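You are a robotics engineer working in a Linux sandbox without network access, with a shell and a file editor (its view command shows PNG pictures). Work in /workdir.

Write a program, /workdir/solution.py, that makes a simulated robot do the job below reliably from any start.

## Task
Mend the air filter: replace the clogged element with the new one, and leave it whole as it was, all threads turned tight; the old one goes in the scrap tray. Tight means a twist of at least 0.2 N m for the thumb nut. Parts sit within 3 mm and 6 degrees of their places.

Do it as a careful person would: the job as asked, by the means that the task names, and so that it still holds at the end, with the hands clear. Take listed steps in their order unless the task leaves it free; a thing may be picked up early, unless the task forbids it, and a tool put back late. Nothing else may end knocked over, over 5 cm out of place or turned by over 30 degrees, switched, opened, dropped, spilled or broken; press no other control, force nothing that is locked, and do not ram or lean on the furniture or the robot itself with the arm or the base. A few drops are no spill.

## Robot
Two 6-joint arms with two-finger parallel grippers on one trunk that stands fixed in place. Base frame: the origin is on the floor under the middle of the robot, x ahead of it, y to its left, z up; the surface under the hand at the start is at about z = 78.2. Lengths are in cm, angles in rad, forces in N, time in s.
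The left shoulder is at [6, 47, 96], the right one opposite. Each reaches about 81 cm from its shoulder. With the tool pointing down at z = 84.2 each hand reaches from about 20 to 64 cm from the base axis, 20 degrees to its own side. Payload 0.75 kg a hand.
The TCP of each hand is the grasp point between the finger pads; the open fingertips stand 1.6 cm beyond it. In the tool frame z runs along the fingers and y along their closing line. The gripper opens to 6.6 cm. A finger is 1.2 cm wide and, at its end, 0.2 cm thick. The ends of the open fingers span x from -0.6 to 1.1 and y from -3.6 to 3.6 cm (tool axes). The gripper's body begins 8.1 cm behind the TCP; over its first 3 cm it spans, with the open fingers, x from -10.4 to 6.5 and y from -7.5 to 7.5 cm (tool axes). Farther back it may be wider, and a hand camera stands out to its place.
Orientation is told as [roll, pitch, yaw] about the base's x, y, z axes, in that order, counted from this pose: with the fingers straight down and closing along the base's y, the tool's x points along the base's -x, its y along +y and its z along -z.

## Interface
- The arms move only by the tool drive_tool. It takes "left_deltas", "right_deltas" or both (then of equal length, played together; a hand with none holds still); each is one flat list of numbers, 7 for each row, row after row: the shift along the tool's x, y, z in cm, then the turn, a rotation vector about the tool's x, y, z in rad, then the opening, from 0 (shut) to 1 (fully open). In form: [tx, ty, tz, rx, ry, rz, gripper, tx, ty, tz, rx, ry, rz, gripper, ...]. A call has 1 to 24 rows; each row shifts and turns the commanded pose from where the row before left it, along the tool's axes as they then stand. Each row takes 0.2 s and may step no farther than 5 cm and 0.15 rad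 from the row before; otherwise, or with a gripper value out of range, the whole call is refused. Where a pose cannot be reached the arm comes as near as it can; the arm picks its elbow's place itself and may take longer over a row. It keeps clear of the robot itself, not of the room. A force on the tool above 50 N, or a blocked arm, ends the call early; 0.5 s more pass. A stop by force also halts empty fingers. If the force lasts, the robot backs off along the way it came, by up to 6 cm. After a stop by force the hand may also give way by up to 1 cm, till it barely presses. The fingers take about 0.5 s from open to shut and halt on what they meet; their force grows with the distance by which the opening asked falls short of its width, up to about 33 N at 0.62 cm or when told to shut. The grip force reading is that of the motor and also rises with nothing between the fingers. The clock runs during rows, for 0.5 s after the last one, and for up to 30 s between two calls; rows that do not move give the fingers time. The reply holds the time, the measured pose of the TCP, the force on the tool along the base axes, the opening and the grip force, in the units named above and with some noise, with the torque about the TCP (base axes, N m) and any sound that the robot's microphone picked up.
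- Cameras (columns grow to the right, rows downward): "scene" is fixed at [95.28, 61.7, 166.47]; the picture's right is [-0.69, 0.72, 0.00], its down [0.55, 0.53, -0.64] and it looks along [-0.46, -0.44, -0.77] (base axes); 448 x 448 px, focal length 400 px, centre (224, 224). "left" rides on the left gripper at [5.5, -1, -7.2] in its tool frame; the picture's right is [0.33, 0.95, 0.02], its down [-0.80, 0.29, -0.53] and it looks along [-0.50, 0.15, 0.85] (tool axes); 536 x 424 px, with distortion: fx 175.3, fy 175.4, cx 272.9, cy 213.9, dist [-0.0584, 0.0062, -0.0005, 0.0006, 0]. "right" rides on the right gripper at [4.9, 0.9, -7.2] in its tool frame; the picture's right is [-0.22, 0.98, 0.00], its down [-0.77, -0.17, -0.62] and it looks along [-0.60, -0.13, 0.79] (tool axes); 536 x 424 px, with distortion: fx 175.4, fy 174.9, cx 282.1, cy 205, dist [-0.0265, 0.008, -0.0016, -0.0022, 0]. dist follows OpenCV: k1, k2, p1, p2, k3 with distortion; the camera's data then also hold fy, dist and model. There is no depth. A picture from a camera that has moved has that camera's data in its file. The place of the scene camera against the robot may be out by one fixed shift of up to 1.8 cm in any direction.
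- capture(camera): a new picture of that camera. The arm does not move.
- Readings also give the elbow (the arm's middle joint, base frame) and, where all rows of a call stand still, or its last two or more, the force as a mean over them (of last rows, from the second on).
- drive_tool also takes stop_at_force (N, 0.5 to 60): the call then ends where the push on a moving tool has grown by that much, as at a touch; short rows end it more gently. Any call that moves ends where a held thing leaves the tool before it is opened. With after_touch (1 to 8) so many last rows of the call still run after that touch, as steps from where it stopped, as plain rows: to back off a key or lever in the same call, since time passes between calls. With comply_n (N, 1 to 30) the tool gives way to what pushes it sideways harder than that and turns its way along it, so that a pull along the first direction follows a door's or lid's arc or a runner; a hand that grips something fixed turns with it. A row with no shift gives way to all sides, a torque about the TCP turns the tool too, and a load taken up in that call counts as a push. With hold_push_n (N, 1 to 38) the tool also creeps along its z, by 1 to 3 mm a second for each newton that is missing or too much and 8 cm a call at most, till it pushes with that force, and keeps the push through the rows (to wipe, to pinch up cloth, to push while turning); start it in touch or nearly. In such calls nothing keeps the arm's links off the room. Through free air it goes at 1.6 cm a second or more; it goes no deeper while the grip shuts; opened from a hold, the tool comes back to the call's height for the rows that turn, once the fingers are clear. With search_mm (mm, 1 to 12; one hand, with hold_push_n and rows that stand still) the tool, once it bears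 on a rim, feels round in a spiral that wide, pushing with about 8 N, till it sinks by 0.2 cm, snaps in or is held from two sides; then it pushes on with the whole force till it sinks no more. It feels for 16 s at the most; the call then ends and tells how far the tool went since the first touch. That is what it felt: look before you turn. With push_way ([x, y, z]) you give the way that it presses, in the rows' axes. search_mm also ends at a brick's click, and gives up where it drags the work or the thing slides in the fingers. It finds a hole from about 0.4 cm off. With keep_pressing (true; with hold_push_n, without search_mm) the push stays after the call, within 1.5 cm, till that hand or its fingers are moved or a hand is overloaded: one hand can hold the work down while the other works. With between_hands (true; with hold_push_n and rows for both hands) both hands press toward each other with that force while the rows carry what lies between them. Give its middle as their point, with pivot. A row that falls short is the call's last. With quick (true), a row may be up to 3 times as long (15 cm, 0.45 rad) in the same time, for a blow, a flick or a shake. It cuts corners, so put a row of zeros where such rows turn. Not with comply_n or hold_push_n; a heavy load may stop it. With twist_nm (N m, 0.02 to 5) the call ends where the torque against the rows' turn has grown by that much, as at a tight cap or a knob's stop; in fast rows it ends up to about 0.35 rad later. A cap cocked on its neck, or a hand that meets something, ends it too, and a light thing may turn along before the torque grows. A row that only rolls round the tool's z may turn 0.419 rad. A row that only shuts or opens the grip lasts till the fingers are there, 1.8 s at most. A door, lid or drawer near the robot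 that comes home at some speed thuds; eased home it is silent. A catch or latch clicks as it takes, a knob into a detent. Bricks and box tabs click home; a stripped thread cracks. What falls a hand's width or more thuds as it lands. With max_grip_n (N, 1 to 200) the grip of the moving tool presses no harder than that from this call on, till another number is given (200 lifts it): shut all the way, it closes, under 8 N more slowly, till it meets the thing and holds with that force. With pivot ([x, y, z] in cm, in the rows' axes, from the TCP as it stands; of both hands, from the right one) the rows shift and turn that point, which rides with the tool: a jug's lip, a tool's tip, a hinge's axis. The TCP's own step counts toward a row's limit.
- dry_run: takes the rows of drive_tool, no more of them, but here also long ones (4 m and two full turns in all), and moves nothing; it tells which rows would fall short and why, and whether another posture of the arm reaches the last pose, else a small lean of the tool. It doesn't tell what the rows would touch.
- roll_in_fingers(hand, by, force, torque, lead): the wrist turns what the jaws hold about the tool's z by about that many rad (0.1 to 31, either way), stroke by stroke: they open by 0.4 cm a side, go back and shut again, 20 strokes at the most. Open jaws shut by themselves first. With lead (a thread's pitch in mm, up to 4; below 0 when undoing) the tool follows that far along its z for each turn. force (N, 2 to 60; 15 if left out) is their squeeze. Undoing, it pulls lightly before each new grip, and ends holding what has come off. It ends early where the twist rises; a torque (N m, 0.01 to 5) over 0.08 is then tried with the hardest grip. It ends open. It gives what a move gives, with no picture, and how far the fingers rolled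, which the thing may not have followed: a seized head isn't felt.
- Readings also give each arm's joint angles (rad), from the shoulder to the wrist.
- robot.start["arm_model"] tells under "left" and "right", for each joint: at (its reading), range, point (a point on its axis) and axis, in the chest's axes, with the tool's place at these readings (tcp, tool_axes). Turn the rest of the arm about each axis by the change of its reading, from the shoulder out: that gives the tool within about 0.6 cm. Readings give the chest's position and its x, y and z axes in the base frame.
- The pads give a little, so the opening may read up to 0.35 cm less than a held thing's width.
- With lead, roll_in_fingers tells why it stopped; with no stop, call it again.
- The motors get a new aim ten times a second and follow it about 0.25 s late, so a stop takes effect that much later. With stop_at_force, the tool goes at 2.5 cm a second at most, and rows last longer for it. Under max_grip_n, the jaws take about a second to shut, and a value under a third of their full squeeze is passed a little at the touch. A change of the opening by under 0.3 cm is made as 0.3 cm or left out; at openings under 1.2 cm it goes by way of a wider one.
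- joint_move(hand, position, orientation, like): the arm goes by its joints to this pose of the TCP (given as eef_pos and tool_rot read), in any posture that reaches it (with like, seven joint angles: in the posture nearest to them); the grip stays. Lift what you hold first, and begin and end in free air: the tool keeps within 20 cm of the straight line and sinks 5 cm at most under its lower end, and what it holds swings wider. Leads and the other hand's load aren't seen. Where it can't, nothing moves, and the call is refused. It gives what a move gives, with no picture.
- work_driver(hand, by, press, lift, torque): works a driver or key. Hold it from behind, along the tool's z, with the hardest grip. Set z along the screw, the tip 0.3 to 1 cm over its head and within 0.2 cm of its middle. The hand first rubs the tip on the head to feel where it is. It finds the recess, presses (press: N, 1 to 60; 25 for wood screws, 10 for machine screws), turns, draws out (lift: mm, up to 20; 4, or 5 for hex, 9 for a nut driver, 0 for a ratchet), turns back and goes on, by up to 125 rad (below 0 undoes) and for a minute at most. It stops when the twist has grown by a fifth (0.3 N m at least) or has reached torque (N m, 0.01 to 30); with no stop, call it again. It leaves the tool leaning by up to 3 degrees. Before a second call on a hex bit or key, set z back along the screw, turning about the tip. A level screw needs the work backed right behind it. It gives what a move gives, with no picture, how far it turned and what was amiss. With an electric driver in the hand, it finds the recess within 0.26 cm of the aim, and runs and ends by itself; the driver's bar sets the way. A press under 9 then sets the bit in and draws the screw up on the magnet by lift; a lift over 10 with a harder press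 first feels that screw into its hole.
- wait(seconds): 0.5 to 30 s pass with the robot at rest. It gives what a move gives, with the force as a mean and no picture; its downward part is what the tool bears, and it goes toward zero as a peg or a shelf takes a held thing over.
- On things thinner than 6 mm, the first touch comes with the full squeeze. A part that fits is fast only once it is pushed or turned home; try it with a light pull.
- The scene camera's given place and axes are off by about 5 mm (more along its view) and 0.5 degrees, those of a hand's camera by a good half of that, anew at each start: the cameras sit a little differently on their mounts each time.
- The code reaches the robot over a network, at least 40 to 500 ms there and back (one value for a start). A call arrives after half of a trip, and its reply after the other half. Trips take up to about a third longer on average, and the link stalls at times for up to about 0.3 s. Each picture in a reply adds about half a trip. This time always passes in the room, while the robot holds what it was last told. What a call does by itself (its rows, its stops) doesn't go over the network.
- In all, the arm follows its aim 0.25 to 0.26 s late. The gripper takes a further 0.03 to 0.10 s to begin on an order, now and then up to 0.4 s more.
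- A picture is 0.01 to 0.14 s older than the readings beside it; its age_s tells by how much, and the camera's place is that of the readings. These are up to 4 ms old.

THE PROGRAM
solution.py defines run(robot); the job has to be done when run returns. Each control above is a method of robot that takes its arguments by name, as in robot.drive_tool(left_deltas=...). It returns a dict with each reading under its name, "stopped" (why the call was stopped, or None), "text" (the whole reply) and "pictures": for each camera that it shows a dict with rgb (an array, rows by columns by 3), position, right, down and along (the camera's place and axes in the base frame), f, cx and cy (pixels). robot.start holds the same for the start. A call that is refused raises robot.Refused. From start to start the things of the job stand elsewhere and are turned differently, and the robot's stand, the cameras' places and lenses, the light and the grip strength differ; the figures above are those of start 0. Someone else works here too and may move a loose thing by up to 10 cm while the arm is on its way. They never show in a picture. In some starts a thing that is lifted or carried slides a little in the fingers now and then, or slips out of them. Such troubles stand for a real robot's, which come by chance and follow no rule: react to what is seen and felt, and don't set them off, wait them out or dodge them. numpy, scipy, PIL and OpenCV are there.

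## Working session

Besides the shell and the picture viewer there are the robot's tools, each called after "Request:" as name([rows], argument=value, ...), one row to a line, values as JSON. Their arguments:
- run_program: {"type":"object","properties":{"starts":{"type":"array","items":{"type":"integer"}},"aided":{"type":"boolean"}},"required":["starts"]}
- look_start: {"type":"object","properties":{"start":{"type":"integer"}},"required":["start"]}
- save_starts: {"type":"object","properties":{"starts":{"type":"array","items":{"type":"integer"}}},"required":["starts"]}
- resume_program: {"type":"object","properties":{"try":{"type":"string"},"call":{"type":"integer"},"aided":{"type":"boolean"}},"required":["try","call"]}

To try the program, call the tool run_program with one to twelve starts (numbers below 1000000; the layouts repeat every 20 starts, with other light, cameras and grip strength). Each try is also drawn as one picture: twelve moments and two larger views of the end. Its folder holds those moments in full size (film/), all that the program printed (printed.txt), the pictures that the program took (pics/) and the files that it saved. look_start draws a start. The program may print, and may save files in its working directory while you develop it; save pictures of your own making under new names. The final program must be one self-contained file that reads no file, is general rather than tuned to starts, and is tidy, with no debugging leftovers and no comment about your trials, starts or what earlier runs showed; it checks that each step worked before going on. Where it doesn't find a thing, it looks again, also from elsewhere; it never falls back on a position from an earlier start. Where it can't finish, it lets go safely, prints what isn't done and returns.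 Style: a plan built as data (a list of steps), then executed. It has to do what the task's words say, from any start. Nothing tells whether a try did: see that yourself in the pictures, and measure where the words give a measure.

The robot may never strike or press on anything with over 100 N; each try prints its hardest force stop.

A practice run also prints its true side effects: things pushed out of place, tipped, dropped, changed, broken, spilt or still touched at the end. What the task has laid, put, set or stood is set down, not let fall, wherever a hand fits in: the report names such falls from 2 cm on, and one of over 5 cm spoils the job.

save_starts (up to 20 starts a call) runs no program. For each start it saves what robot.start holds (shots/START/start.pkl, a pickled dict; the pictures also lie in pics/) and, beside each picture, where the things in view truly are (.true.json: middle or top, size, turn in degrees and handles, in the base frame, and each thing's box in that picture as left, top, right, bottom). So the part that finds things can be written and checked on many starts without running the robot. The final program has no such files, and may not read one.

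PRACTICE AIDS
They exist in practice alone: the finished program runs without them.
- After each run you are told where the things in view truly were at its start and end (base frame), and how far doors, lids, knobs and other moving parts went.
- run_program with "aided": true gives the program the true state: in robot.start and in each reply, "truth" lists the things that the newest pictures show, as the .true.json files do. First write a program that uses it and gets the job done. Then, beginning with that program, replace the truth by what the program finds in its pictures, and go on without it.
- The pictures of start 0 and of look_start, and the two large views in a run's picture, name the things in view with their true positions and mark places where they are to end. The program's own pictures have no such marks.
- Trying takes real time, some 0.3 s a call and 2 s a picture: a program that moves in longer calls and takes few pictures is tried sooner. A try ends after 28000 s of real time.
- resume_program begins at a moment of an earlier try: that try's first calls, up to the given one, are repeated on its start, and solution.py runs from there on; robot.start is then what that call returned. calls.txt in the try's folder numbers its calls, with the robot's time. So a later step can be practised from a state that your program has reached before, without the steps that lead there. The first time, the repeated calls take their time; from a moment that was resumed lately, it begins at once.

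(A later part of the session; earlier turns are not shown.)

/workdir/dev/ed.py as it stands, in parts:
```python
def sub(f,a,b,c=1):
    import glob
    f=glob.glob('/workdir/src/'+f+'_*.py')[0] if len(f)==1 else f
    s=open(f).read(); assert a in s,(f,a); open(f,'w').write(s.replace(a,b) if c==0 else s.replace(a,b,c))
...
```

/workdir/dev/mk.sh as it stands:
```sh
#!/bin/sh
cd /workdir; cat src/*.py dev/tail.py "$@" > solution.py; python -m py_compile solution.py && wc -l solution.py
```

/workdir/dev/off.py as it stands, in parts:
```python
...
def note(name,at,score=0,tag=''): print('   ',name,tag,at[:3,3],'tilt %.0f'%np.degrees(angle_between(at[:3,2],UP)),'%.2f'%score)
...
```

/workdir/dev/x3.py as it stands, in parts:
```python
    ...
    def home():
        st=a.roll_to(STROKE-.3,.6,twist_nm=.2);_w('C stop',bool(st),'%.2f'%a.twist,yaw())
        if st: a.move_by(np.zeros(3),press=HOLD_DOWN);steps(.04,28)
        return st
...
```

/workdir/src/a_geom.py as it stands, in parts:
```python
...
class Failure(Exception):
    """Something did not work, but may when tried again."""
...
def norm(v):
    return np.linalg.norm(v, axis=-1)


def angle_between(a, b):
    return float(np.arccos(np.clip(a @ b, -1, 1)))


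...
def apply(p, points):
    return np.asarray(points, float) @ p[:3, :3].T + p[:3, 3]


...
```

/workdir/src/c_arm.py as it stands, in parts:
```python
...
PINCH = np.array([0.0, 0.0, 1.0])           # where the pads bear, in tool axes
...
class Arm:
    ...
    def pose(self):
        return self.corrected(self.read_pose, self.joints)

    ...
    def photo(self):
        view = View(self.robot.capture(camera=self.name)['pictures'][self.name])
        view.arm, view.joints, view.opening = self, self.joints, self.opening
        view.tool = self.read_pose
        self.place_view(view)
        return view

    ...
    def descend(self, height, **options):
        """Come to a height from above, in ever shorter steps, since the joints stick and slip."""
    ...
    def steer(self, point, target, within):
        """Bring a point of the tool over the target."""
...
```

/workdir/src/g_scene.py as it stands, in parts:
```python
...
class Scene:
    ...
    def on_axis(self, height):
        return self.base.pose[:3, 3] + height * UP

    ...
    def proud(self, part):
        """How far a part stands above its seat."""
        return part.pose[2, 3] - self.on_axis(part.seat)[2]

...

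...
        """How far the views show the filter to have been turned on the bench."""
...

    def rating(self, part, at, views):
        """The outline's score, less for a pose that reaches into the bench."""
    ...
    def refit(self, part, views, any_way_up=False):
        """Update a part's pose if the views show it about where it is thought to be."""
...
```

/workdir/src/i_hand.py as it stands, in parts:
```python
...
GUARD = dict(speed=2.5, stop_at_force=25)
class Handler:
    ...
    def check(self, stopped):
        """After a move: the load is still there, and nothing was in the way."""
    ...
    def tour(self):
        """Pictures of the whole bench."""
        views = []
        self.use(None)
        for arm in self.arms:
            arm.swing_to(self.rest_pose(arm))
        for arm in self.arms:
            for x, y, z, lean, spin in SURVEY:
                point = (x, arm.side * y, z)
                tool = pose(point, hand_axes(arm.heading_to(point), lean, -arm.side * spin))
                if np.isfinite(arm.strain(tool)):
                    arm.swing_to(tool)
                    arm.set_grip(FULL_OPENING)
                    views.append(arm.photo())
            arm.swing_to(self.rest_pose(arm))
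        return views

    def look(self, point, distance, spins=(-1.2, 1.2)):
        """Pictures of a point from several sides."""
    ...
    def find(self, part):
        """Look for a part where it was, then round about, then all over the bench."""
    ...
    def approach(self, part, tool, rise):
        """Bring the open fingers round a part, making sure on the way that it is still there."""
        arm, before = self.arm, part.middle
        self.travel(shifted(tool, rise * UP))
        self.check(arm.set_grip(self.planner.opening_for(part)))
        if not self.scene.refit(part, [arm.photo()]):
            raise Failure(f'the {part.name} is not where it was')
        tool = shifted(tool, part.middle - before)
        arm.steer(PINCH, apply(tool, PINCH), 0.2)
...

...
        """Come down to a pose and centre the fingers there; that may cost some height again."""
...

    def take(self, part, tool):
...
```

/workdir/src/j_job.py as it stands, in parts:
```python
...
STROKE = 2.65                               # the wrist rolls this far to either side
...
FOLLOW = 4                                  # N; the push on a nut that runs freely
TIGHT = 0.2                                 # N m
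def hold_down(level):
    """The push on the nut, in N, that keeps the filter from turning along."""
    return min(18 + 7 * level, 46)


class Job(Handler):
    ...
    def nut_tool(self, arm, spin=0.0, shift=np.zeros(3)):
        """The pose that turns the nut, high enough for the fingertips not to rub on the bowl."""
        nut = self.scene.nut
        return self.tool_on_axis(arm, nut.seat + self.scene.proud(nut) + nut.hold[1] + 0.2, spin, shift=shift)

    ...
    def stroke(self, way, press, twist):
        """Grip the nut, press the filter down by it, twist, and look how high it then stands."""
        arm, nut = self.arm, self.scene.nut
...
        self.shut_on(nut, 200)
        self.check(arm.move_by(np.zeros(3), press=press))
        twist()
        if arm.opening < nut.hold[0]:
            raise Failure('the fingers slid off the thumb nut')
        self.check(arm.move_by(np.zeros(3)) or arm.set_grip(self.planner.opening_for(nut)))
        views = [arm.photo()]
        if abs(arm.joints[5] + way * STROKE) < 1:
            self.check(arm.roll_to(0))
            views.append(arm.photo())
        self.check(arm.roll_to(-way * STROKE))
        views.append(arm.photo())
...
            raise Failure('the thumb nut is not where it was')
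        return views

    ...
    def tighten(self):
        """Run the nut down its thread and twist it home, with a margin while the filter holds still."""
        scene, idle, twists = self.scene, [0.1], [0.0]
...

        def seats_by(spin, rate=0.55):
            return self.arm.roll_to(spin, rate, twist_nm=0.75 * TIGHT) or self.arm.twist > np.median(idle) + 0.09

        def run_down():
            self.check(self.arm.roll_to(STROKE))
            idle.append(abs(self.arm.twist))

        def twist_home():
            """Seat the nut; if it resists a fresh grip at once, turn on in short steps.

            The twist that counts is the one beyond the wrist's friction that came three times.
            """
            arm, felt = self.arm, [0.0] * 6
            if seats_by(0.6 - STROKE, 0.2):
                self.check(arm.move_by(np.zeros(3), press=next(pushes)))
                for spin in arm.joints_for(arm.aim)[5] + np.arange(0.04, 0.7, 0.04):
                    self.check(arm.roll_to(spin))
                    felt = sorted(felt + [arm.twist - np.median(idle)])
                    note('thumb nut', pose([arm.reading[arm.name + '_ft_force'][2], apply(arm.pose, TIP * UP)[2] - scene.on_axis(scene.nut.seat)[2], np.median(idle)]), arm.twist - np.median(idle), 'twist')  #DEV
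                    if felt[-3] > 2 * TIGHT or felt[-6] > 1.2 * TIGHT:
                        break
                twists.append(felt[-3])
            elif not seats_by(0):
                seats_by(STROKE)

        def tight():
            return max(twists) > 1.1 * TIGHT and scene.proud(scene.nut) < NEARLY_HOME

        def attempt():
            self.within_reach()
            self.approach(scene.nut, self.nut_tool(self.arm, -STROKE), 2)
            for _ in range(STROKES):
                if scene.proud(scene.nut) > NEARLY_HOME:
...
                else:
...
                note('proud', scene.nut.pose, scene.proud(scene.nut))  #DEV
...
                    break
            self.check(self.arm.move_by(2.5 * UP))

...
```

```bash
cd /workdir && cat src/e_parts.py src/f_things.py src/g_scene.py
```

```text
# ---------------------------------------------------------------- round parts

class Part:
    """A round part: drums (radius, bottom, top) on one axis, and the mouths of bores (radius, height).

    Sizes are those of the full-size filter, times the scale found in the pictures.  The
    pose has its origin in the middle of the underside and its z along the axis.  `hold`
    is the radius and height at which it is gripped, `seat` its height in the filter, and
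    `gates` are the heights at which it can catch on its way down there.
    """

    def __init__(self, name, drums, bores, hold=(0, 0), seat=0.0, gates=(), glassy=False, scale=1.0):
        self.name, self.glassy, self.pose = name, glassy, None
        self.drums, self.bores, self.hold, self.seat, self.gates = (
            scale * np.array(sizes, float) for sizes in (drums, bores, hold, seat, gates))
        self.radius, _, self.height = self.drums.max(0)
        self.rest = self.seat               # the height to which it sinks by its own weight
        self.screens = []                   # the parts that may hide this one
        self.squat = self.height < 1.5 * self.radius
        self.reversible = np.allclose(self.drums[:, 0], self.drums[::-1, 0])

    @property
    def middle(self):
        return apply(self.pose, [0, 0, self.height / 2])

    @property
    def lowest(self):
        return self.rims(self.pose)[:, 2].min()

    @property
    def tilt(self):
        return angle_between(self.pose[:3, 2], UP)

    def flipped(self, at):
        return at @ pose(self.height * UP, rot_y(np.pi))

    def rims(self, at):
        """Points round the drums' ends."""
        return apply(at, np.vstack([radius * circle(24) + z * UP for radius, *ends in self.drums for z in ends]))

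    def distance(self, points):
        local = apply(inverse(self.pose), points)[..., None, :]
        radius, bottom, top = self.drums.T
        return np.maximum(norm(local[..., :2]) - radius, np.maximum(bottom - local[..., 2], local[..., 2] - top)).min(-1)

    def hides(self, points, eye, at, grown=0.0):
        """Which of these points the part, in pose `at`, hides from the eye."""
        start = apply(inverse(at), points)
        way = apply(inverse(at), eye) - start
        rise = np.where(abs(way[..., 2]) < 1e-6, 1e-6, way[..., 2])
        nearest = -(start[..., :2] * way[..., :2]).sum(-1) / ((way[..., :2] ** 2).sum(-1) + 1e-9)
        hidden = np.zeros(start.shape[:-1], bool)
        for radius, bottom, top in self.drums + [grown, -grown, grown]:
            a, b = (bottom - start[..., 2]) / rise, (top - start[..., 2]) / rise
            enter, leave = np.maximum(np.minimum(a, b), 0), np.minimum(np.maximum(a, b), 1)
            passing = start[..., :2] + np.clip(nearest, enter, leave)[..., None] * way[..., :2]
            hidden |= (enter < leave) & (norm(passing) < radius)
        return hidden

    def outline(self, at, eye, spacing):
        """Points and tangents, in the part's own axes, of the edges that the eye can see."""
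        local_eye, edges = apply(inverse(at), eye), []
        for radius, z in [(radius, z) for radius, *ends in self.drums for z in ends] + list(self.bores):
            count = int(2 * np.pi * max(radius, 1.5 if self.glassy else 0.6) / spacing)
            edges.append([radius * circle(count) + z * UP, np.cross(UP, circle(count))])
        for (radius, bottom, top), side in itertools.product(self.drums, (1, -1)):
            if norm(local_eye[:2]) > 1.1 * radius:
                a = np.arctan2(local_eye[1], local_eye[0]) + side * np.arccos(radius / norm(local_eye[:2]))
                z = np.arange(bottom + spacing / 2, top - spacing / 4, spacing)[:, None]
                edges.append(np.broadcast_arrays(radius * rot_z(a)[:, 0] + z * UP, UP))
        edges = np.concatenate(edges, 1)
        return edges[:, ~self.hides(edges[0], local_eye, np.eye(4), -0.02)]

    def edges(self, view, at, spacing=0.2):
        """The outline's points in the part's axes, their pixels and their normals there."""
        local, tangents = self.outline(at, view.eye, spacing)
        pixels, ahead = view.project(apply(at, [local, local + 0.02 * tangents]))
        seen = view.sees(pixels)
        for other in self.screens:
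            if other.pose is not None:
                seen &= ~other.hides(apply(at, local), view.eye, other.pose, -0.03)
        return local[seen], pixels[seen], (unit(ahead - pixels)[:, ::-1] * [1, -1])[seen]


def outline_scores(part, at, views, shifts, spacing=0.35):
    """How well the part's outline, moved by each of the shifts, lies on edges: 0 to 1."""
    total, count = np.zeros(len(shifts)), 10
    for view in views:
        local, _, normals = part.edges(view, at, spacing)
        x, y = normals.T
        contrast = sample(view.contrast, view.project(apply(at, local) + shifts[:, None]))
        total += (contrast * np.c_[x * x - y * y, 2 * x * y]).sum((1, 2))
        count += len(local)
    return total / count


def outline_score(part, at, views):
    return float(outline_scores(part, at, views, np.zeros((1, 3)), 0.2)[0])


def blueness_of_top(part, at, views):
    """How blue the part's upper face looks: the glass is thickest at its closed end."""
    face = apply(at, np.vstack([share * part.radius * circle(16) for share in (0.4, 0.6, 0.8)]) + part.height * UP)
    colours = np.vstack([sample(view.image, view.project(face))[view.sees(view.project(face))] for view in views])
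    return (np.log(colours + 8) @ [-1, 0, 1]).sum() / (len(colours) + 1)


def box_of_shifts(reach, step):
    axes = [step * np.arange(-round(r / step), round(r / step) + 1) for r in reach]
    return np.stack(np.meshgrid(*axes), -1).reshape(-1, 3)


def best_shift(part, at, views, shifts):
    scores = outline_scores(part, at, views, shifts)
    return shifted(at, shifts[scores.argmax()])


def nearest_edges(view, pixels, normals, reach):
    """For each pixel, how far along its normal the likeliest edge lies, and its weight."""
    steps = np.arange(-reach - 1, reach + 1.01, 0.25)
    lines = pixels[:, None] + steps[None, :, None] * normals[:, None]
    aside = (normals[:, ::-1] * [1, -1])[:, None]
    profile = sum(sample(view.image, lines + k * aside) for k in (-1, 0, 1)) / 3
    strength = norm(profile[:, 6:] - profile[:, :-6]) / 1.5
    steps, inner = steps[4:-4], strength[:, 1:-1]
    peaks = (inner >= strength[:, :-2]) & (inner > strength[:, 2:]) & view.sees(lines[:, 4:-4])
    merit = peaks * np.sqrt(inner) * np.exp(-0.7 * (steps / reach) ** 2)
    best, rows = merit.argmax(1), np.arange(len(pixels))
    found = (inner * peaks)[rows, best]
    return steps[best], found ** 2 / (found ** 2 + 6 ** 2)


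def fit_part(part, guess, views, spread, start=None, axes=np.eye(3), reaches=(3, 2, 1.5, 1.5)):
    """The pose near the guess that puts the part's outline on the pictures' edges.

    `spread` tells how far off the guess may be: shift and turn along `axes`, then size.
    Returns the pose and the factor by which the part seems larger than thought.
    """
    spread = np.array(spread, float)
    middle = np.array([0, 0, part.height / 2])

    def posed(x):
        values = x * spread
        turned = turn(axes @ values[3:6]) @ guess[:3, :3]
        return pose(apply(guess, middle) + axes @ values[:3] - turned @ middle, turned), 1 + values[6]

    x = np.zeros(7)
    if start is not None:
        x[:3] = (apply(start, middle) - apply(guess, middle)) @ axes / spread[:3]
        x[3:6] = turn_vector(turn_onto(guess[:3, 2], start[:3, 2])) @ axes / spread[3:6]
    for reach in reaches:
        at, size = posed(x)
        found = []
        for view in views:
            local, _, normals = part.edges(view, at)
            if len(local) > 5:
                pixels = view.project(apply(at, local * size))
                offsets, weights = nearest_edges(view, pixels, normals, reach)
                found.append((view, local, pixels + offsets[:, None] * normals, normals, weights))
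        if not found:
            break

        def misses(x):
            at, size = posed(x)
            return np.concatenate([((view.project(apply(at, local * size)) - target) * normals).sum(1)
                                   for view, local, target, normals, _ in found])

        trust = np.concatenate([item[4] for item in found])
        slopes = np.array([(misses(x + 1e-3 * unit_step) - misses(x)) / 1e-3 for unit_step in np.eye(7)]).T
        for _ in range(4):
            miss = misses(x)
            weighted = slopes.T * trust / (1 + (miss / (0.35 * reach)) ** 2)
            x = x - np.linalg.solve(weighted @ slopes + np.eye(7), weighted @ miss + x)
    return posed(x)


# ---------------------------------------------------------------- square things

class Block:
    """A thing made of boxes (x from, x to, y from, y to, top) that stand on the bench.

    It is known by its outline and by its tone, give or take `leeway`, at the height `level`.
    """

    def __init__(self, name, boxes, level, tone, leeway, most_turn=np.pi / 2):
        self.name, self.boxes, self.level, self.most_turn = name, np.array(boxes, float), level, most_turn
        self.tone, self.leeway = np.float32(tone), np.float32(leeway)
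        self.pose = None

    def beside(self, local):
        x, y = local[..., :1], local[..., 1:2]
        x0, x1, y0, y1, _ = self.boxes.T
        return np.maximum(np.maximum(x0 - x, x - x1), np.maximum(y0 - y, y - y1))

    def distance(self, points):
        local = apply(inverse(self.pose), points)
        return np.maximum(self.beside(local), local[..., 2:] - self.boxes[:, 4]).min(-1)

    def corners(self):
        """Those of the first box."""
        x0, x1, y0, y1, top = self.boxes[0]
        return apply(self.pose, list(itertools.product((x0, x1), (y0, y1), (0, top))))

    def height_under(self, points):
        return ((self.beside(apply(inverse(self.pose), points)) < 0) * self.boxes[:, 4]).max(-1)

    def likeness(self, tones):
        squares = np.square((tones - self.tone) / self.leeway)
        return np.exp(-0.5 * (squares * squares).sum(-1))

    def find(self, bench, views, allowed):
        """Take the pose in the allowed cells where the tone best fills the outline, if any does."""
        votes = cv2.pyrDown(bench.votes(views, self.likeness, self.level))
        allowed, best = allowed[::2, ::2], 0.2
        found = None
        around = box_of_shifts((15, 15, 0), 2 * CELL).reshape(121, 121, 3)
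        for yaw in np.arange(-self.most_turn, self.most_turn, 0.04):
            local = around @ rot_z(yaw)
            outside = self.beside(local).min(-1)
            weights = outside * np.exp(-0.5 * outside ** 2) * (abs(local[..., 1]) < 9)
            inner, outer = np.minimum(weights, 0), np.maximum(weights, 0)
            scores = cv2.filter2D(votes, -1, inner / inner.sum() - outer / outer.sum()) * allowed
            _, score, _, cell = cv2.minMaxLoc(scores)
            if score > best:
                best, found = score, pose(bench.points(2 * np.array(cell)), rot_z(yaw))
        self.score = best  #DEV
        if found is not None:
            self.pose = found
        return found is not None


# ---------------------------------------------------------------- the things of this job

STUD_TOP = 12.75
ELEMENT = dict(drums=[(1.9, 0, 0.3), (1.8, 0.3, 4.9), (1.9, 4.9, 5.2)], bores=[(0.8, 0), (0.8, 5.2)],
               hold=(1.85, 3.7), seat=4.0, gates=[STUD_TOP, 5.2])
PARTS = {
    'base': dict(drums=[(3.4, 1.2, 4.6), (0.3, 4.6, STUD_TOP)], bores=[(3.0, 4.6)]),
    'clogged element': ELEMENT,
    'new element': ELEMENT,
    'retainer': dict(drums=[(2.0, 0, 0.45), (1.08, 0.45, 1.7)], bores=[(0.4, 0), (0.4, 1.7)],
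                     hold=(1.08, 1.45), seat=9.2, gates=[STUD_TOP]),
    'bowl': dict(drums=[(2.78, 0, 7.1), (2.52, 7.1, 7.37)], bores=[(0.48, 7.37)],
                 hold=(2.8, 5.8), seat=4.0, gates=[5.6], glassy=True),
    'thumb nut': dict(drums=[(0.75, 0, 0.6), (1.46, 0.6, 1.5)], bores=[(0.38, 0), (0.38, 1.5)],
                      hold=(1.46, 1.05), seat=11.4, gates=[STUD_TOP]),
}
BASE_EDGES = dict(drums=[(0.3, 4.6, STUD_TOP)], bores=[(3.0, 4.6), (3.4, 4.6)])   # those that always show
BLOCKS = {
    'leaflet': dict(boxes=[(-10 + 2 * k, 10, 0, 45, 3.6 * (k + 1)) for k in range(8)], level=0.3,
                    tone=(-0.15, -0.12, 0.8), leeway=(0.14, 0.17, 0.5), most_turn=0.5),
    'plate': dict(boxes=[(-6.3, 6.3, -4.8, 4.8, 1.15), (-6, 6, -1, 1, 3.2)], level=1.15,
                  tone=(-0.36, -0.16, 0), leeway=(0.2, 0.19, 0.6)),
    'board': dict(boxes=[(-5.5, 5.5, -4.5, 4.5, 0.9)], level=0.9,
                  tone=(0.1, 0.23, 0.35), leeway=(0.13, 0.2, 0.3)),
    'scrap tray': dict(boxes=[(-7.5, 7.5, -6, 6, 0.4), (-7.5, -7, -6, 6, 3), (7, 7.5, -6, 6, 3),
                              (-7.5, 7.5, -6, -5.5, 3), (-7.5, 7.5, 5.5, 6, 3)], level=2.2,
                       tone=(0.9, -0.1, -0.2), leeway=(0.48, 0.4, 1.0)),
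}
FIXED = 1e-4
STANDING = (0.5, 0.5, 0.01, FIXED, FIXED, FIXED, 0.02)
UPRIGHT = (0.5, 0.5, 0.5, FIXED, FIXED, FIXED, FIXED)
LOOSE = (0.5, 0.5, 0.4, 0.2, 0.2, 0.2, FIXED)
HELD = (0.3, 0.1, 0.3, 0.005, 0.1, 0.005, FIXED)


def convincing(part, score, strict=False):
    return score > (0.36 if not part.glassy else 0.31 if strict else 0.25)


class Scene:
    """Where the things are, and how to find them in pictures."""

    def __init__(self, bench, views):
        self.bench = bench
        self.blocks = {name: Block(name, **kind) for name, kind in BLOCKS.items()}
        self.plate, self.tray = self.blocks['plate'], self.blocks['scrap tray']
        self.spots = bench.points(bench.cells)
        flat = cv2.morphologyEx(bench.bare.astype(np.uint8), cv2.MORPH_OPEN, disc(2 / CELL))
        patches = cv2.findContours(flat, cv2.RETR_EXTERNAL, cv2.CHAIN_APPROX_SIMPLE)[0]
        sure, likely = (cv2.fillConvexPoly(np.zeros_like(flat), cv2.convexHull(border), 1)
                        for border in (max(patches, key=cv2.contourArea), np.vstack(patches)))
        self.room = self.bare_room(sure > 0)
        self.open = np.ones(MAP_SHAPE, bool)
        leaflet = self.blocks['leaflet']
        if leaflet.find(bench, views, self.spots[..., 1] > 10):
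            local = apply(inverse(leaflet.pose), self.spots)
            self.open = (local[..., 1] < 0) | (abs(local[..., 0]) > 10)
        self.top = self.open & (cv2.dilate(likely, disc(2 / CELL)) > 0)
        for block in (self.plate, self.tray):
            if not block.find(bench, views, self.open):
                raise Failure(f'the {block.name} is not to be seen')
        self.blocks['board'].find(bench, views, self.open)
        self.scale, foot = self.measure_filter(views)
        self.parts = {name: Part(name, scale=self.scale, **kind) for name, kind in PARTS.items()}
        self.base, self.nut = self.parts['base'], self.parts['thumb nut']
        for part in self.parts.values():
            part.screens = [other for other in self.parts.values() if other is not part and not other.glassy]
            if part.name != 'new element':
                part.pose = shifted(foot, part.seat * UP)
        self.base_edges = Part('base', scale=self.scale, **BASE_EDGES)
        self.base_edges.screens = self.base.screens

    def measure_filter(self, views):
        """The whole filter's size and the pose of its foot."""
        drums = [drum for name in ('base', 'clogged element', 'retainer', 'thumb nut') for drum in PARTS[name]['drums']]
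        foot, shifts = pose(self.plate.pose[:3, 3]), box_of_shifts((0.9, 0.9, 0), 0.15)
        models = {scale: Part('filter', drums, PARTS['base']['bores'], scale=scale)
                  for scale in np.arange(0.88, 1.1, 0.0125)}
        scale = max(models, key=lambda s: outline_scores(models[s], foot, views, shifts).max())
        foot, size = fit_part(models[scale], foot, views, (1, 1, 0.1, FIXED, FIXED, FIXED, 0.01),
                              start=best_shift(models[scale], foot, views, shifts))
        return scale * size, foot

    def bare_room(self, top):
        """Per cell, how far it is to clutter, to a hose or, less a margin, to the bench's edge."""
        def distances(inside):
            return CELL * cv2.distanceTransform(inside.astype(np.uint8), cv2.DIST_L2, 5)

        dark = cv2.morphologyEx(self.bench.tones[..., 2], cv2.MORPH_BLACKHAT, disc(0.8 / CELL))
        around = box_of_shifts((3, 3, 0), CELL).reshape(49, 49, 3)
        lines = [np.uint8((abs(around @ rot_z(a)[0]) < 0.6 * CELL) & (norm(around) < 3)) for a in np.arange(0, np.pi, 0.1)]
        hoses = np.max([cv2.morphologyEx(dark, cv2.MORPH_OPEN, line) for line in lines], 0) > 1.5 * dark[top].mean()
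        bare = cv2.morphologyEx(self.bench.bare.astype(np.uint8), cv2.MORPH_CLOSE, disc(0.6 / CELL)) > 0
        return np.minimum(distances(bare & ~hoses), distances(top) - 4)

    # what is known
    def things(self):
        return [thing for thing in (*self.blocks.values(), *self.parts.values()) if thing.pose is not None]

    def support(self, point):
        return self.bench.height + max(block.height_under(point) for block in self.blocks.values()
                                       if block.pose is not None)

    def on_axis(self, height):
        return self.base.pose[:3, 3] + height * UP

    def on_stud(self, part):
        if part.pose is None:
            return False
        off = part.pose[:3, 3] - self.on_axis(self.base.height)
        return norm(off[:2]) < 0.8 and off[2] < -0.15 and part.tilt < 0.4

    def proud(self, part):
        """How far a part stands above its seat."""
        return part.pose[2, 3] - self.on_axis(part.seat)[2]

    def shift_filter(self, by):
        for part in [part for part in self.parts.values() if self.on_stud(part)]:
            part.pose = shifted(part.pose, by)
        self.plate.pose[:2, 3] = self.base.pose[:2, 3]

    def let_fall(self, part):
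        """Take a part to have come down right below where it was."""
        if norm((part.middle - self.on_axis(0))[:2]) < 1:
            part.pose = pose(self.on_axis(part.seat))
        else:
            part.pose = pose(np.r_[part.middle[:2], self.support(part.middle)])

    # finding things near where they were
    def refit_filter(self, views, reach=1.0):
        """Update the filter's place if the views show enough of its base about there."""
        model, before = self.base_edges, self.base.pose
        if sum(len(model.edges(view, before)[0]) for view in views) < 60:
            return False
        start = best_shift(model, before, views, box_of_shifts((reach, reach, 0), 0.125))
        found, _ = fit_part(model, start, views, STANDING)
        score = outline_score(model, found, views)
        note('filter', found, score, len(views))  #DEV
        if score > 0.44:
            self.shift_filter((found - before)[:3, 3] * [1, 1, 0])
        return score > 0.44

    def rating(self, part, at, views):
        """The outline's score, less for a pose that reaches into the bench."""
        sunk = self.bench.height - part.rims(at)[:, 2].min()
        return outline_score(part, at, views) - 0.6 * max(0, sunk - 0.4)

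    def refit(self, part, views, any_way_up=False):
        """Update a part's pose if the views show it about where it is thought to be."""
        if self.on_stud(part) and not self.refit_filter(views):
            return False
        if part is self.base or part.glassy and self.on_stud(part) and len(views) == 1:
            return True
        guess = part.pose
        if len(views) == 1:
            options = [(guess, (1, 1, 0), STANDING, 1.0)]
        else:
            options = [(guess, (0.75, 0.75, 0.75), LOOSE, 0.93)]
            if part.tilt < 0.45:
                options.append((pose(part.middle - part.height / 2 * UP), (0.75, 0.75, 0.75), UPRIGHT, 1.0))
        if any_way_up:
            options.append((self.best_rest(part, part.middle, views, 1.35)[1], (0, 0, 0), LOOSE, 0.9))
        fits = []
        for at, reach, spread, favour in options:
            start = best_shift(part, at, views, box_of_shifts(reach, 0.125))
            found, _ = fit_part(part, start, views, spread, reaches=(4, 3, 2, 1.5, 1.5))
            fits.append((favour * self.rating(part, found, views), found))
        score, found = max(fits, key=first)
        note(part.name, found, score, len(views))  #DEV
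        there = convincing(part, score, len(views) > 1)
        if there:
            part.pose = found
        return there

    def refit_held(self, part, views, tool):
        """The pose of a held part that may have slid or swung between the fingers, or None."""
        pinch, fits = apply(tool, PINCH), []
        shifts = box_of_shifts((1.5, 0, 1.5), 0.1) @ tool[:3, :3].T
        starts = [part.pose] + [
            best_shift(part, pose(pinch, turn(swing * tool[:3, 1])) @ shifted(part.pose, -pinch), views, shifts)
            for swing in np.linspace(-0.45, 0.45, 7)]
        for start in starts:
            found, _ = fit_part(part, start, views, HELD, axes=tool[:3, :3])
            doubt = 0.03 * norm((found - part.pose)[:3, 3]) + 0.15 * norm((found - part.pose)[:3, 2])
            fits.append((outline_score(part, found, views) - doubt, found))
        score, found = max(fits, key=first)
        note(part.name, found, score, 'held')  #DEV
        return found if convincing(part, 1.15 * score) else None

    # finding things anywhere
    def search_filter(self, views):
        if not self.plate.find(self.bench, views, self.open):
            return False
        self.shift_filter((self.plate.pose[:3, 3] - self.base.pose[:3, 3]) * [1, 1, 0])
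        return self.refit_filter(views, 2.5)

    def candidates(self, part, views, last=None):
        """The likeliest poses of a part, the best first; `last` is where it was last."""
        known = [other for other in self.parts.values() if other is not part and other.pose is not None]
        bodies = [rims for other in known for rims in other.rims(other.pose).reshape(len(other.drums), -1, 3)]
        if part.glassy:
            known += [self.plate, self.tray]
            bodies.append(self.plate.corners())
        views, fits = [view.without(bodies) for view in views], []
        for spot in self.blobs(part, views, last):
            near = sorted((view for view in views if view.sees(view.project(spot[None]))[0]),
                          key=lambda view: norm(view.eye - spot))[:6]
            score, found = self.best_rest(part, spot, near)
            score *= len(near) / (len(near) + 2)
            if part.glassy and near and blueness_of_top(part, found, near) < -0.25:
                continue
            note(part.name, found, score, 'search %d' % len(near))  #DEV
            body = np.vstack([part.rims(found), apply(found, part.height / 2 * UP)])
            if convincing(part, 1.6 * score) and all(other.distance(body).min() > -0.7 for other in known):
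                fits.append((-score, found))
                if convincing(part, score) and not part.glassy:
                    break
        return [found for _, found in sorted(fits, key=first)[:3]]

    def blobs(self, part, views, last):
        """Places where the views show something of the part's size that the map doesn't."""
        middle = part.height / 2 + 0.5
        votes = self.bench.votes(views, self.bench.changed, middle) ** (1 if part.glassy else 2)
        width = 0.5 * part.radius / CELL
        merit = (cv2.GaussianBlur(votes, (0, 0), width) - 0.8 * cv2.GaussianBlur(votes, (0, 0), 3 * width)) * self.top
        if last is not None:
            merit /= 1 + (norm(self.spots - last) / 18) ** 2
        for _ in range(8):
            spot = self.bench.points(cv2.minMaxLoc(merit)[3], middle)
            merit *= norm((self.spots - spot)[..., :2]) > 3
            yield spot

    def best_rest(self, part, spot, views, reach=2.7):
        """Score and pose of the way of lying near this spot that suits the views best."""
        shifts, fits = box_of_shifts((reach, reach, 0), reach / 9), []
        levels = {self.support(spot + aside) for aside in box_of_shifts((2, 2, 0), 2)}
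        for tilt in np.linspace(0, np.pi, 9)[:5 if part.reversible else 9]:
            rough = []
            for heading in np.linspace(0, 2 * np.pi, int(28 * np.sin(tilt)) + 1, endpoint=False):
                axes = rot_z(heading) @ rot_y(tilt)
                at = pose(spot - axes[:, 2] * part.height / 2, axes)
                for level in sorted(levels)[:2]:
                    at = shifted(at, (level - part.rims(at)[:, 2].min()) * UP)
                    scores = outline_scores(part, at, views, shifts)
                    rough.append((scores.max(), shifted(at, shifts[scores.argmax()])))
            fits += [fit_part(part, at, views, LOOSE, reaches=(4, 3, 2, 1.5, 1.5))[0]
                     for _, at in sorted(rough, key=first)[-2:]]
        if part.glassy and views:
            fits = [max(at, part.flipped(at), key=lambda at: blueness_of_top(part, at, views)) for at in fits]
            fits = [fit_part(part, at, views, LOOSE)[0] for at in fits]
        return max(((self.rating(part, found, views), found) for found in fits), key=first)
```

```bash
cd /workdir && cat src/h_plan.py dev/tail.py dev/x5.py dev/tx.py dev/sm.py dev/ed.py
```

```text
# ---------------------------------------------------------------- choosing poses and paths

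BODY = np.array([(x, y, z) for x in np.linspace(-10.4, 6.5, 7) for y in np.linspace(-7.5, 7.5, 6) for z in (-8.1, -13)]
                + [(x, y, -6.5) for x in (4, 6.5) for y in (-2, 2)])
FINGER_EDGES = np.array([(x + wider * share, y + thicker * share, TIP - 6 * share)
                         for share in (0, 0.2, 0.4, 0.7, 1.0) for x, wider in ((-0.6, -1.3), (0.7, 2.0))
                         for y, thicker in ((0, 0.4), (0.3, 2.0))])
ARM_RADIUS = 4.0
TRAVEL_HEIGHT = 15.0                        # of fingertips and load: above the filter


def lean_of(tool):
    return angle_between(tool[:3, 2], -UP)


class Planner:
    """Rates and picks poses of the hands; a cost is infinite where a pose can't be taken."""

    def __init__(self, scene):
        self.scene = scene

    def clearances(self, arm, q, opening, ignore=(), load=np.zeros((0, 3))):
        """For the bench and each thing, its distances from the fingers with their load and from the arm."""
        elbow, wrist, tool = arm.chain(q + arm.joint_errors(q))
        fingers = FINGER_EDGES + [0, opening / 2, 0]
        fine = np.vstack([fingers, fingers * [1, -1, 1], load])
        links = np.linspace(wrist, elbow, 8)
        points = np.vstack([apply(tool, fine), apply(tool, BODY), links]) + arm.shift
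        distances = np.array([points[:, 2] - self.scene.bench.height]
                             + [thing.distance(points) for thing in self.scene.things() if thing not in ignore])
        distances[:, -len(links):] -= ARM_RADIUS
        return distances[:, :len(fine)].min(1), distances[:, len(fine):].min(1)

    def cost(self, arm, tool, rise=0.0, opening=FULL_OPENING, ignore=()):
        """The cost of coming straight down by `rise` to this pose."""
        strain = arm.strain(tool)
        if np.isfinite(strain):
            strain = max(strain, arm.strain(shifted(tool, rise * UP)))
        q = arm.joints_for(tool)
        if not np.isfinite(strain) or abs(q[5]) > MAX_SPIN - 0.2:
            return np.inf
        fingers, body = self.clearances(arm, q, opening, ignore)
        if fingers.min() < 0.1 or body.min() < 0.6:
            return np.inf
        return strain + np.maximum(1 - fingers[1:] / 1.5, 0).sum() + 2 * np.maximum(1 - body / 3, 0).sum()

    def rise(self, part, threaded):
        """How far a part is lifted to be free."""
        return self.scene.base.height - part.seat + 1.3 if threaded else max(part.height, 3.5) + 0.5

    @staticmethod
    def opening_for(part):
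        return min(FULL_OPENING, 2 * part.hold[0] + 2.2 * part.hold[0] / part.radius)

    def grasps(self, arm, part):
        """For each pitch of the hand against the part's axis: cost, tool pose, and the part in its axes."""
        axis, rise = part.pose[:3, 2], self.rise(part, self.scene.on_stud(part))
        frame = rot_z(np.arctan2(axis[1], axis[0])) @ rot_y(part.tilt)
        frames = [frame, frame @ rot_y(np.pi)] if part.reversible else [frame]
        tips = FINGER_EDGES[:4] + [0, part.hold[0], 0]
        floor = max(part.lowest, self.scene.bench.height - 0.1) + 0.25
        for axes, pitch in itertools.product(frames, np.linspace(-np.pi, np.pi, 40, endpoint=False)):
            at, options = pose(part.middle - axes[:, 2] * part.height / 2, axes), []
            for heading in np.linspace(0, 2 * np.pi, 24, endpoint=False):
                hand = axes @ hand_axes(heading, pitch)
                tool = pose(apply(at, part.hold[1] * UP) - hand @ PINCH, hand)
                if lean_of(tool) < 1.15 and abs(hand[2, 1]) < 0.25:
                    lowest = apply(tool, np.vstack([tips, tips * [1, -1, 1]]))[:, 2].min()
                    short = max(0, floor - lowest)
                    tool = shifted(tool, short * UP)
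                    cost = self.cost(arm, tool, rise, self.opening_for(part), [part])
                    options.append((cost + 3 * short + 4 * abs(hand[2, 1]) + lean_of(tool) ** 2, tool))
            cost, tool = min(options, key=first, default=(np.inf, None))
            if np.isfinite(cost):
                yield cost, tool, inverse(tool) @ at

    def placement(self, arm, part, grip, spot, threaded=False, tilts=(0.0,)):
        """Cost and pose of the tool for setting a part, held with this grip, down on a spot."""
        best, rise, opening = (np.inf, None), self.rise(part, threaded), self.opening_for(part)
        pitch = np.arctan2(-grip[0, 2], -grip[2, 2])
        for tilt in tilts:
            lean = pitch - np.sign(pitch) * tilt
            if abs(lean) > 1.2 or 5 * tilt > best[0]:
                continue
            for heading in np.linspace(0, 2 * np.pi, 24, endpoint=False):
                tool = pose(axes=hand_axes(heading, lean))
                at = tool @ grip
                tool[:3, 3] = spot - np.r_[apply(at, part.height / 2 * UP)[:2], part.rims(at)[:, 2].min()]
                cost = self.cost(arm, shifted(tool, 0.2 * UP), rise, opening, [part]) + 5 * tilt + lean ** 2
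                if tilt > 0.5 and np.isfinite(cost):
                    regrasp = pose(tool[:3, 3], hand_axes(heading, -0.8 * np.sign(pitch)))
                    cost += min(4, self.cost(arm, shifted(regrasp, UP), rise, opening, [part]))
                best = min(best, (cost + 0.02 * abs(arm.joints_for(tool)[5]), tool), key=first)
        return best

    def free_spots(self, part, arms):
        """A few bare places with room for a part, handy for these arms and apart from the rest."""
        scene = self.scene
        spots = scene.spots[::8, ::8]
        room = scene.room[::8, ::8] - part.radius
        costs = 0.03 * norm(spots - scene.on_axis(0))
        for thing in scene.things():
            if isinstance(thing, Block):
                room = np.minimum(room, thing.distance(spots) - part.radius)
                costs += 0.2 * np.maximum(0, 0.4 * thing.boxes[:, 4].max() - thing.distance(spots))
            elif thing is not part:
                apart = norm((spots - thing.middle)[..., :2]) - thing.radius - part.radius
                room = np.minimum(room, apart - 1)
                costs += 0.15 * np.maximum(0, 4 + 0.3 * thing.height - apart)
        costs += np.where(room > 0.3, 0.5 * np.maximum(0, 2.5 - room), np.inf)
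        for arm in arms:
            costs += 0.12 * np.maximum(0, norm((spots - arm.shoulder)[..., :2]) - 54)
        for _ in range(4):
            index = np.unravel_index(costs.argmin(), costs.shape)
            if np.isfinite(costs[index]):
                yield costs[index], spots[index]
            costs[norm(spots - spots[index]) < 6] = np.inf

    def viewpoint(self, arm, point, distance, spin, load=None):
        """Cost and pose of the tool for looking at a point from about this distance, past its load."""
        options = []
        past = np.array([4.0, 0.0, load.height]) if load else np.zeros(3)
        for lean, farther, aside in itertools.product((0, 0.3, 0.6, 0.9, 1.15), (0, 4, 9), (0, -0.5, 0.5)):
            axes = hand_axes(arm.heading_to(point), lean, spin + aside)
            tool = pose(point - axes @ (past + (distance + farther) * UP), axes)
            cost = self.cost(arm, shifted(tool, -UP), 1.0, ignore=[load])
            options.append((cost + lean + 0.12 * farther + 0.5 * abs(aside), tool))
        return min(options, key=first)

    @staticmethod
    def raised(arm, tool, height):
        """The pose lifted to at least this height, and drawn in or leant as far as that takes."""
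        heading = rot_z(arm.heading_to(tool[:3, 3]))
        for back, lean in sorted(itertools.product(range(0, 24, 2), (0, 0.25, 0.5)), key=lambda o: o[0] + 40 * o[1]):
            above = nudged(tool, np.r_[max(0, height - tool[2, 3]) * UP - back * heading[:, 0], -lean * heading[:, 1]])
            if np.isfinite(arm.strain(above)):
                return above
        return tool

    def route(self, arm, goal, ignore=(), load=np.zeros((0, 3))):
        """Poses to swing through to the goal: as low as keeps clear of everything."""
        start, routes = arm.pose, []
        below = -min((np.vstack([load, TIP * UP]) @ tool[2, :3]).min() for tool in (start, goal))
        near = norm((goal - start)[:2, 3]) < 6
        for more in (-99, 0, 4, 8, 12)[0 if near else 1:]:
            height = self.scene.bench.height + TRAVEL_HEIGHT + below + more
            poses = [self.raised(arm, tool, height) for tool in (start, goal) if tool[2, 3] < height - 0.5] + [goal]
            joints = [arm.joints] + [arm.joints_for(tool) for tool in poses]
            least = np.inf
            for a, b in zip(joints, joints[1:]):
                for q in np.linspace(a, b, int(norm((b - a) * [30, 30, 20, 10, 10, 6])) + 2):
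                    least = min(least, np.min(self.clearances(arm, q, arm.opening, ignore, load)))
            routes.append((min(least, 2.0) - 0.1 * len(routes), poses))
            if least > 2:
                break
        return max(routes, key=first)[1]

# ---- development only ----
import pickle as _pk, time as _tm, traceback as _tb, builtins as _bi
np.set_printoptions(precision=2,suppress=True,linewidth=200)
_L=[None];_out=open('notes.txt','w')
def _w(*a): _bi.print(*a,file=_out,flush=True)
def print(*a):
    _w('[%d t%.0f r%.0f]'%(_L[0]._n,_L[0].t,_tm.time()-_L[0].t0),*a)
    if str(a[0]).startswith((' ','Stop','The')): _bi.print(_L[0]._n,str(a[0])[:110])
_TN={'thumb nut':'thumb nut','bowl':'filter bowl','retainer':'element retainer','clogged element':'clogged element','new element':'new element','filter':'air filter base','tray':'scrap tray'}
def note(name,at,score=0,tag=''):
    t=_L[0].truth.get(_TN.get(name));x=''
    if t: x='| true %s z0 %.1f tilt %s yaw %s'%(t['centre'][:2],t['foot_top_z'][0],t['tilt'],t['yaw'])
    _w('    %d'%_L[0]._n,name,tag,at[:3,3],'tilt %.0f'%np.degrees(angle_between(at[:3,2],UP)),'%.2f'%score,x)
class _Log:
    def __init__(s, robot):
        s._r = robot; s.start = robot.start; s.Refused = robot.Refused;s.t=0;s.t0=_tm.time()
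        s._f = open('log.pkl', 'wb'); s._n = 0; s.truth = {}
        s._put('start', {}, robot.start)
    def _put(s, name, kw, r):
        for t in r.get('truth', []) or []: s.truth[t['name']] = t
        s.t=r.get('time_s',s.t)
        if name=='capture' and not _KEEP: r=dict(r,pictures={k:dict(v,rgb=cv2.imencode('.jpg',v['rgb'],[1,96])[1]) for k,v in r['pictures'].items()})
        _pk.dump((s._n, name, kw, r), s._f); s._f.flush()
    def __getattr__(s, name):
        fn = getattr(s._r, name)
        def call(**kw):
            s._n += 1
            try: r = fn(**kw)
            except s.Refused as e:
                s._put(name, kw, {'refused': str(e)}); _w('  REFUSED', s._n, name, e); raise
            s._put(name, kw, r)
            extra = [l for l in r.get('text', '').split('\n') if not l.startswith(('time_s', 'left_', 'right_', 'chest', 'taken', 'stops so far', 'left joints allow', 'right joints allow'))]
            if extra: _w('  [%d %s]' % (s._n, name), ' | '.join(extra))
            return r
        return call
_KEEP=False;_run=run;_J=[None];_init=Job.__init__
def _i(s,r): _init(s,r);_J[0]=s
Job.__init__=_i
def run(robot):
    _L[0]=_Log(robot)
    try: _run(_L[0])
    except Exception: _w(_tb.format_exc());_bi.print(_tb.format_exc()[-600:])
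    j=_J[0]
    if j and j.scene:
        b=j.scene.bench
        _pk.dump(dict(arms=[{k:getattr(a,k) for k in('offsets','shift','flex','mount','told_mount')} for a in j.arms],height=b.height,tones=b.tones.astype(np.float16),bare=b.bare,scale=j.scene.scale,poses={t.name:t.pose for t in j.scene.things()}),open('state.pkl','wb'))
def _run(robot):
    j=Job(robot);j.survey();sc=j.scene;j.find(sc.nut);T=robot.truth
    rel=lambda:(T['thumb nut']['yaw']-T['air filter base']['yaw']+180)%360-180
    def st(k): _w('C',k,'%d'%rel(),T['air filter base']['yaw'],T['air filter base']['centre'],'bowl',T['filter bowl']['yaw'])
    st('start');j.within_reach();a=j.arm;st('shift')
    j.approach(sc.nut,j.nut_tool(a,STROKE),2.5)
    def slow():
        tip=lambda:'%.2f F%.0f'%(apply(a.pose, TIP * UP)[2] - sc.on_axis(sc.nut.seat)[2],a.reading[a.name+'_ft_force'][2])
        t=tip();a.roll_to(STROKE-.8);_w('C break',t,tip());a.move_by(np.zeros(3), press=FOLLOW);a.roll_to(0.3)
    j.stroke(-1,hold_down(1),slow);a.move_by(2*UP);st('loose')
    j.tighten();st('tight');j.withdraw()
import sys,re,glob
for d in sorted(glob.glob('/workdir/runs/%s*'%sys.argv[1])):
    print('==',d.split('/')[-1]);tw=[]
    for l in open(d+'/notes.txt'):
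        if 'nut twist' in l:
            v=l.split('[')[1].split(']')[0].split();tw.append((v,l.split('|')[0].split()[-1],l.split()[-1][:-2] if '|' in l else ''));continue
        if tw: print('  tw',' '.join('%s@%s'%t[1:] for t in tw),'| F',tw[0][0][0],tw[-1][0][0],'tip',tw[0][0][1],tw[-1][0][1],'idle',tw[0][0][2]);tw=[]
        if l.startswith('C ') or re.match(r'\[.*\]   ',l): print(' ',l.strip()[:200])
import sys,re,glob
for d in sorted(glob.glob('/workdir/runs/%s*'%sys.argv[1])):
    L=open(d+'/notes.txt').read().split('\n');print('==',d.split('/')[-1])
    g=lambda k:[l for l in L if re.search(k,l)];val=lambda l:l.split('|')[0].split()[-1]
    print(' proud',' '.join(val(l) for l in g(r'\d proud')))
    tw=g('nut twist');print(' twist',' '.join(val(l)+('@'+l.split()[-1][:-2] if '|' in l else '') for l in tw),'idle',tw and tw[-1].split(']')[0].split()[-1])
    print(' seated',' '.join(l.split()[1][:3]+l.split('seated ')[1][0]+':'+val(l) for l in g('seated')),' down',' '.join(val(l) for l in g(r'\d down')))
    for l in g(r'^\[.*\]   |heard|REFUSED|Stopped'): print('  ',l[:130])
    lo={}
    for l in g(r'^    \d+ (thumb nut|bowl|retainer|new element|clogged element|filter) (\d|held) '):
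        k=re.match(r' +\d+ (\w+)\D*?(\d|held) ',l);k=k.group(1)[:3]+k.group(2)[0];lo.setdefault(k,[]).append(float(val(l)))
    print(' low',' '.join('%s %.2f'%(k,min(v)) for k,v in sorted(lo.items()) if min(v)<(.36 if k[:3]=='bow' else .5)))
def sub(f,a,b,c=1):
    import glob
    f=glob.glob('/workdir/src/'+f+'_*.py')[0] if len(f)==1 else f
    s=open(f).read(); assert a in s,(f,a); open(f,'w').write(s.replace(a,b) if c==0 else s.replace(a,b,c))
def cut(f,a,b,new):
    import glob
    f=glob.glob('/workdir/src/'+f+'_*.py')[0] if len(f)==1 else f
    s=open(f).read();i=s.index(a);j=s.index(b,i+1) if b else len(s);open(f,'w').write(s[:i]+new+s[j:])
```

```bash
cd /workdir/dev && cat > e_next.py <<'EOF'
from ed import *
sub('i',"""        self.check(arm.descend(tool[2, 3], **GUARD))
        arm.steer(PINCH, apply(tool, PINCH), 0.1)
""","""        self.close_in(tool, 0.1, **GUARD)

    def close_in(self, tool, within, **options):
        \"\"\"Come down to a pose and centre the fingers there; that may cost some height again.\"\"\"
        self.check(self.arm.descend(tool[2, 3], **options))
        self.arm.steer(PINCH, apply(tool, PINCH), within)
        self.check(self.arm.descend(tool[2, 3], **options))
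""")
sub('j',"""        tool = self.nut_tool(arm, -way * STROKE)
        self.check(arm.descend(tool[2, 3]))
        arm.steer(PINCH, apply(tool, PINCH), 0.07)
""","""        self.close_in(self.nut_tool(arm, -way * STROKE), 0.07)
""")
sub('j',"""        if not self.scene.refit(nut, views + [arm.photo()]):
            raise Failure('the thumb nut is not where it was')
""","""        views.append(arm.photo())
        if not self.scene.refit(nut, views):
            raise Failure('the thumb nut is not where it was')
        return views
""")
sub('j',"""        \"\"\"Run the nut down its thread, and twist it home.\"\"\"
        scene, idle, twists = self.scene, [0.1], [0.0]
""","""        \"\"\"Run the nut down its thread and twist it home, with a margin while the filter holds still.\"\"\"
        scene, idle, twists = self.scene, [0.1], [0.0]
        pushes = itertools.cycle([hold_down(2), FOLLOW + 6, hold_down(4)])
""")
sub('j',"press=hold_down(1 + len(twists))","press=next(pushes)")
sub('j',"return twists[-1] > 1.1 * TIGHT and","return max(twists) > 1.1 * TIGHT and")
sub('j',"""                    self.stroke(1, FOLLOW + 3, run_down)
                else:
                    self.stroke(1, hold_down(0), twist_home)
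                note('proud', scene.nut.pose, scene.proud(scene.nut))  #DEV
                if tight():
                    break
""","""                    views = self.stroke(1, FOLLOW + 3, run_down)
                else:
                    views = self.stroke(1, hold_down(0), twist_home)
                note('proud', scene.nut.pose, scene.proud(scene.nut))  #DEV
                note('filter', scene.base.pose, np.degrees(scene.filter_turn(views)), 'turned')  #DEV
                if tight() and (max(twists) > 1.9 * TIGHT or len(twists) > 3 or scene.filter_turn(views) > 0.22):
                    break
""")
sub('g',"""    def rating(self, part, at, views):""","""    def filter_turn(self, views):
        \"\"\"How far the views show the filter to have been turned on the bench.\"\"\"
        plate = copy.copy(self.plate)
        plate.find(self.bench, views, norm((self.spots - self.on_axis(0))[..., :2]) < 0.4)
        return abs(angle_between(plate.pose[:3, 0], self.plate.pose[:3, 1]) - np.pi / 2)

    def rating(self, part, at, views):""")
EOF
python e_next.py && sed -i "s/if l.startswith('C ') or/if l.startswith('C ') or 'turned' in l or/" tx.py && cd .. && dev/mk.sh dev/x5.py
```

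```text
1937 solution.py
```

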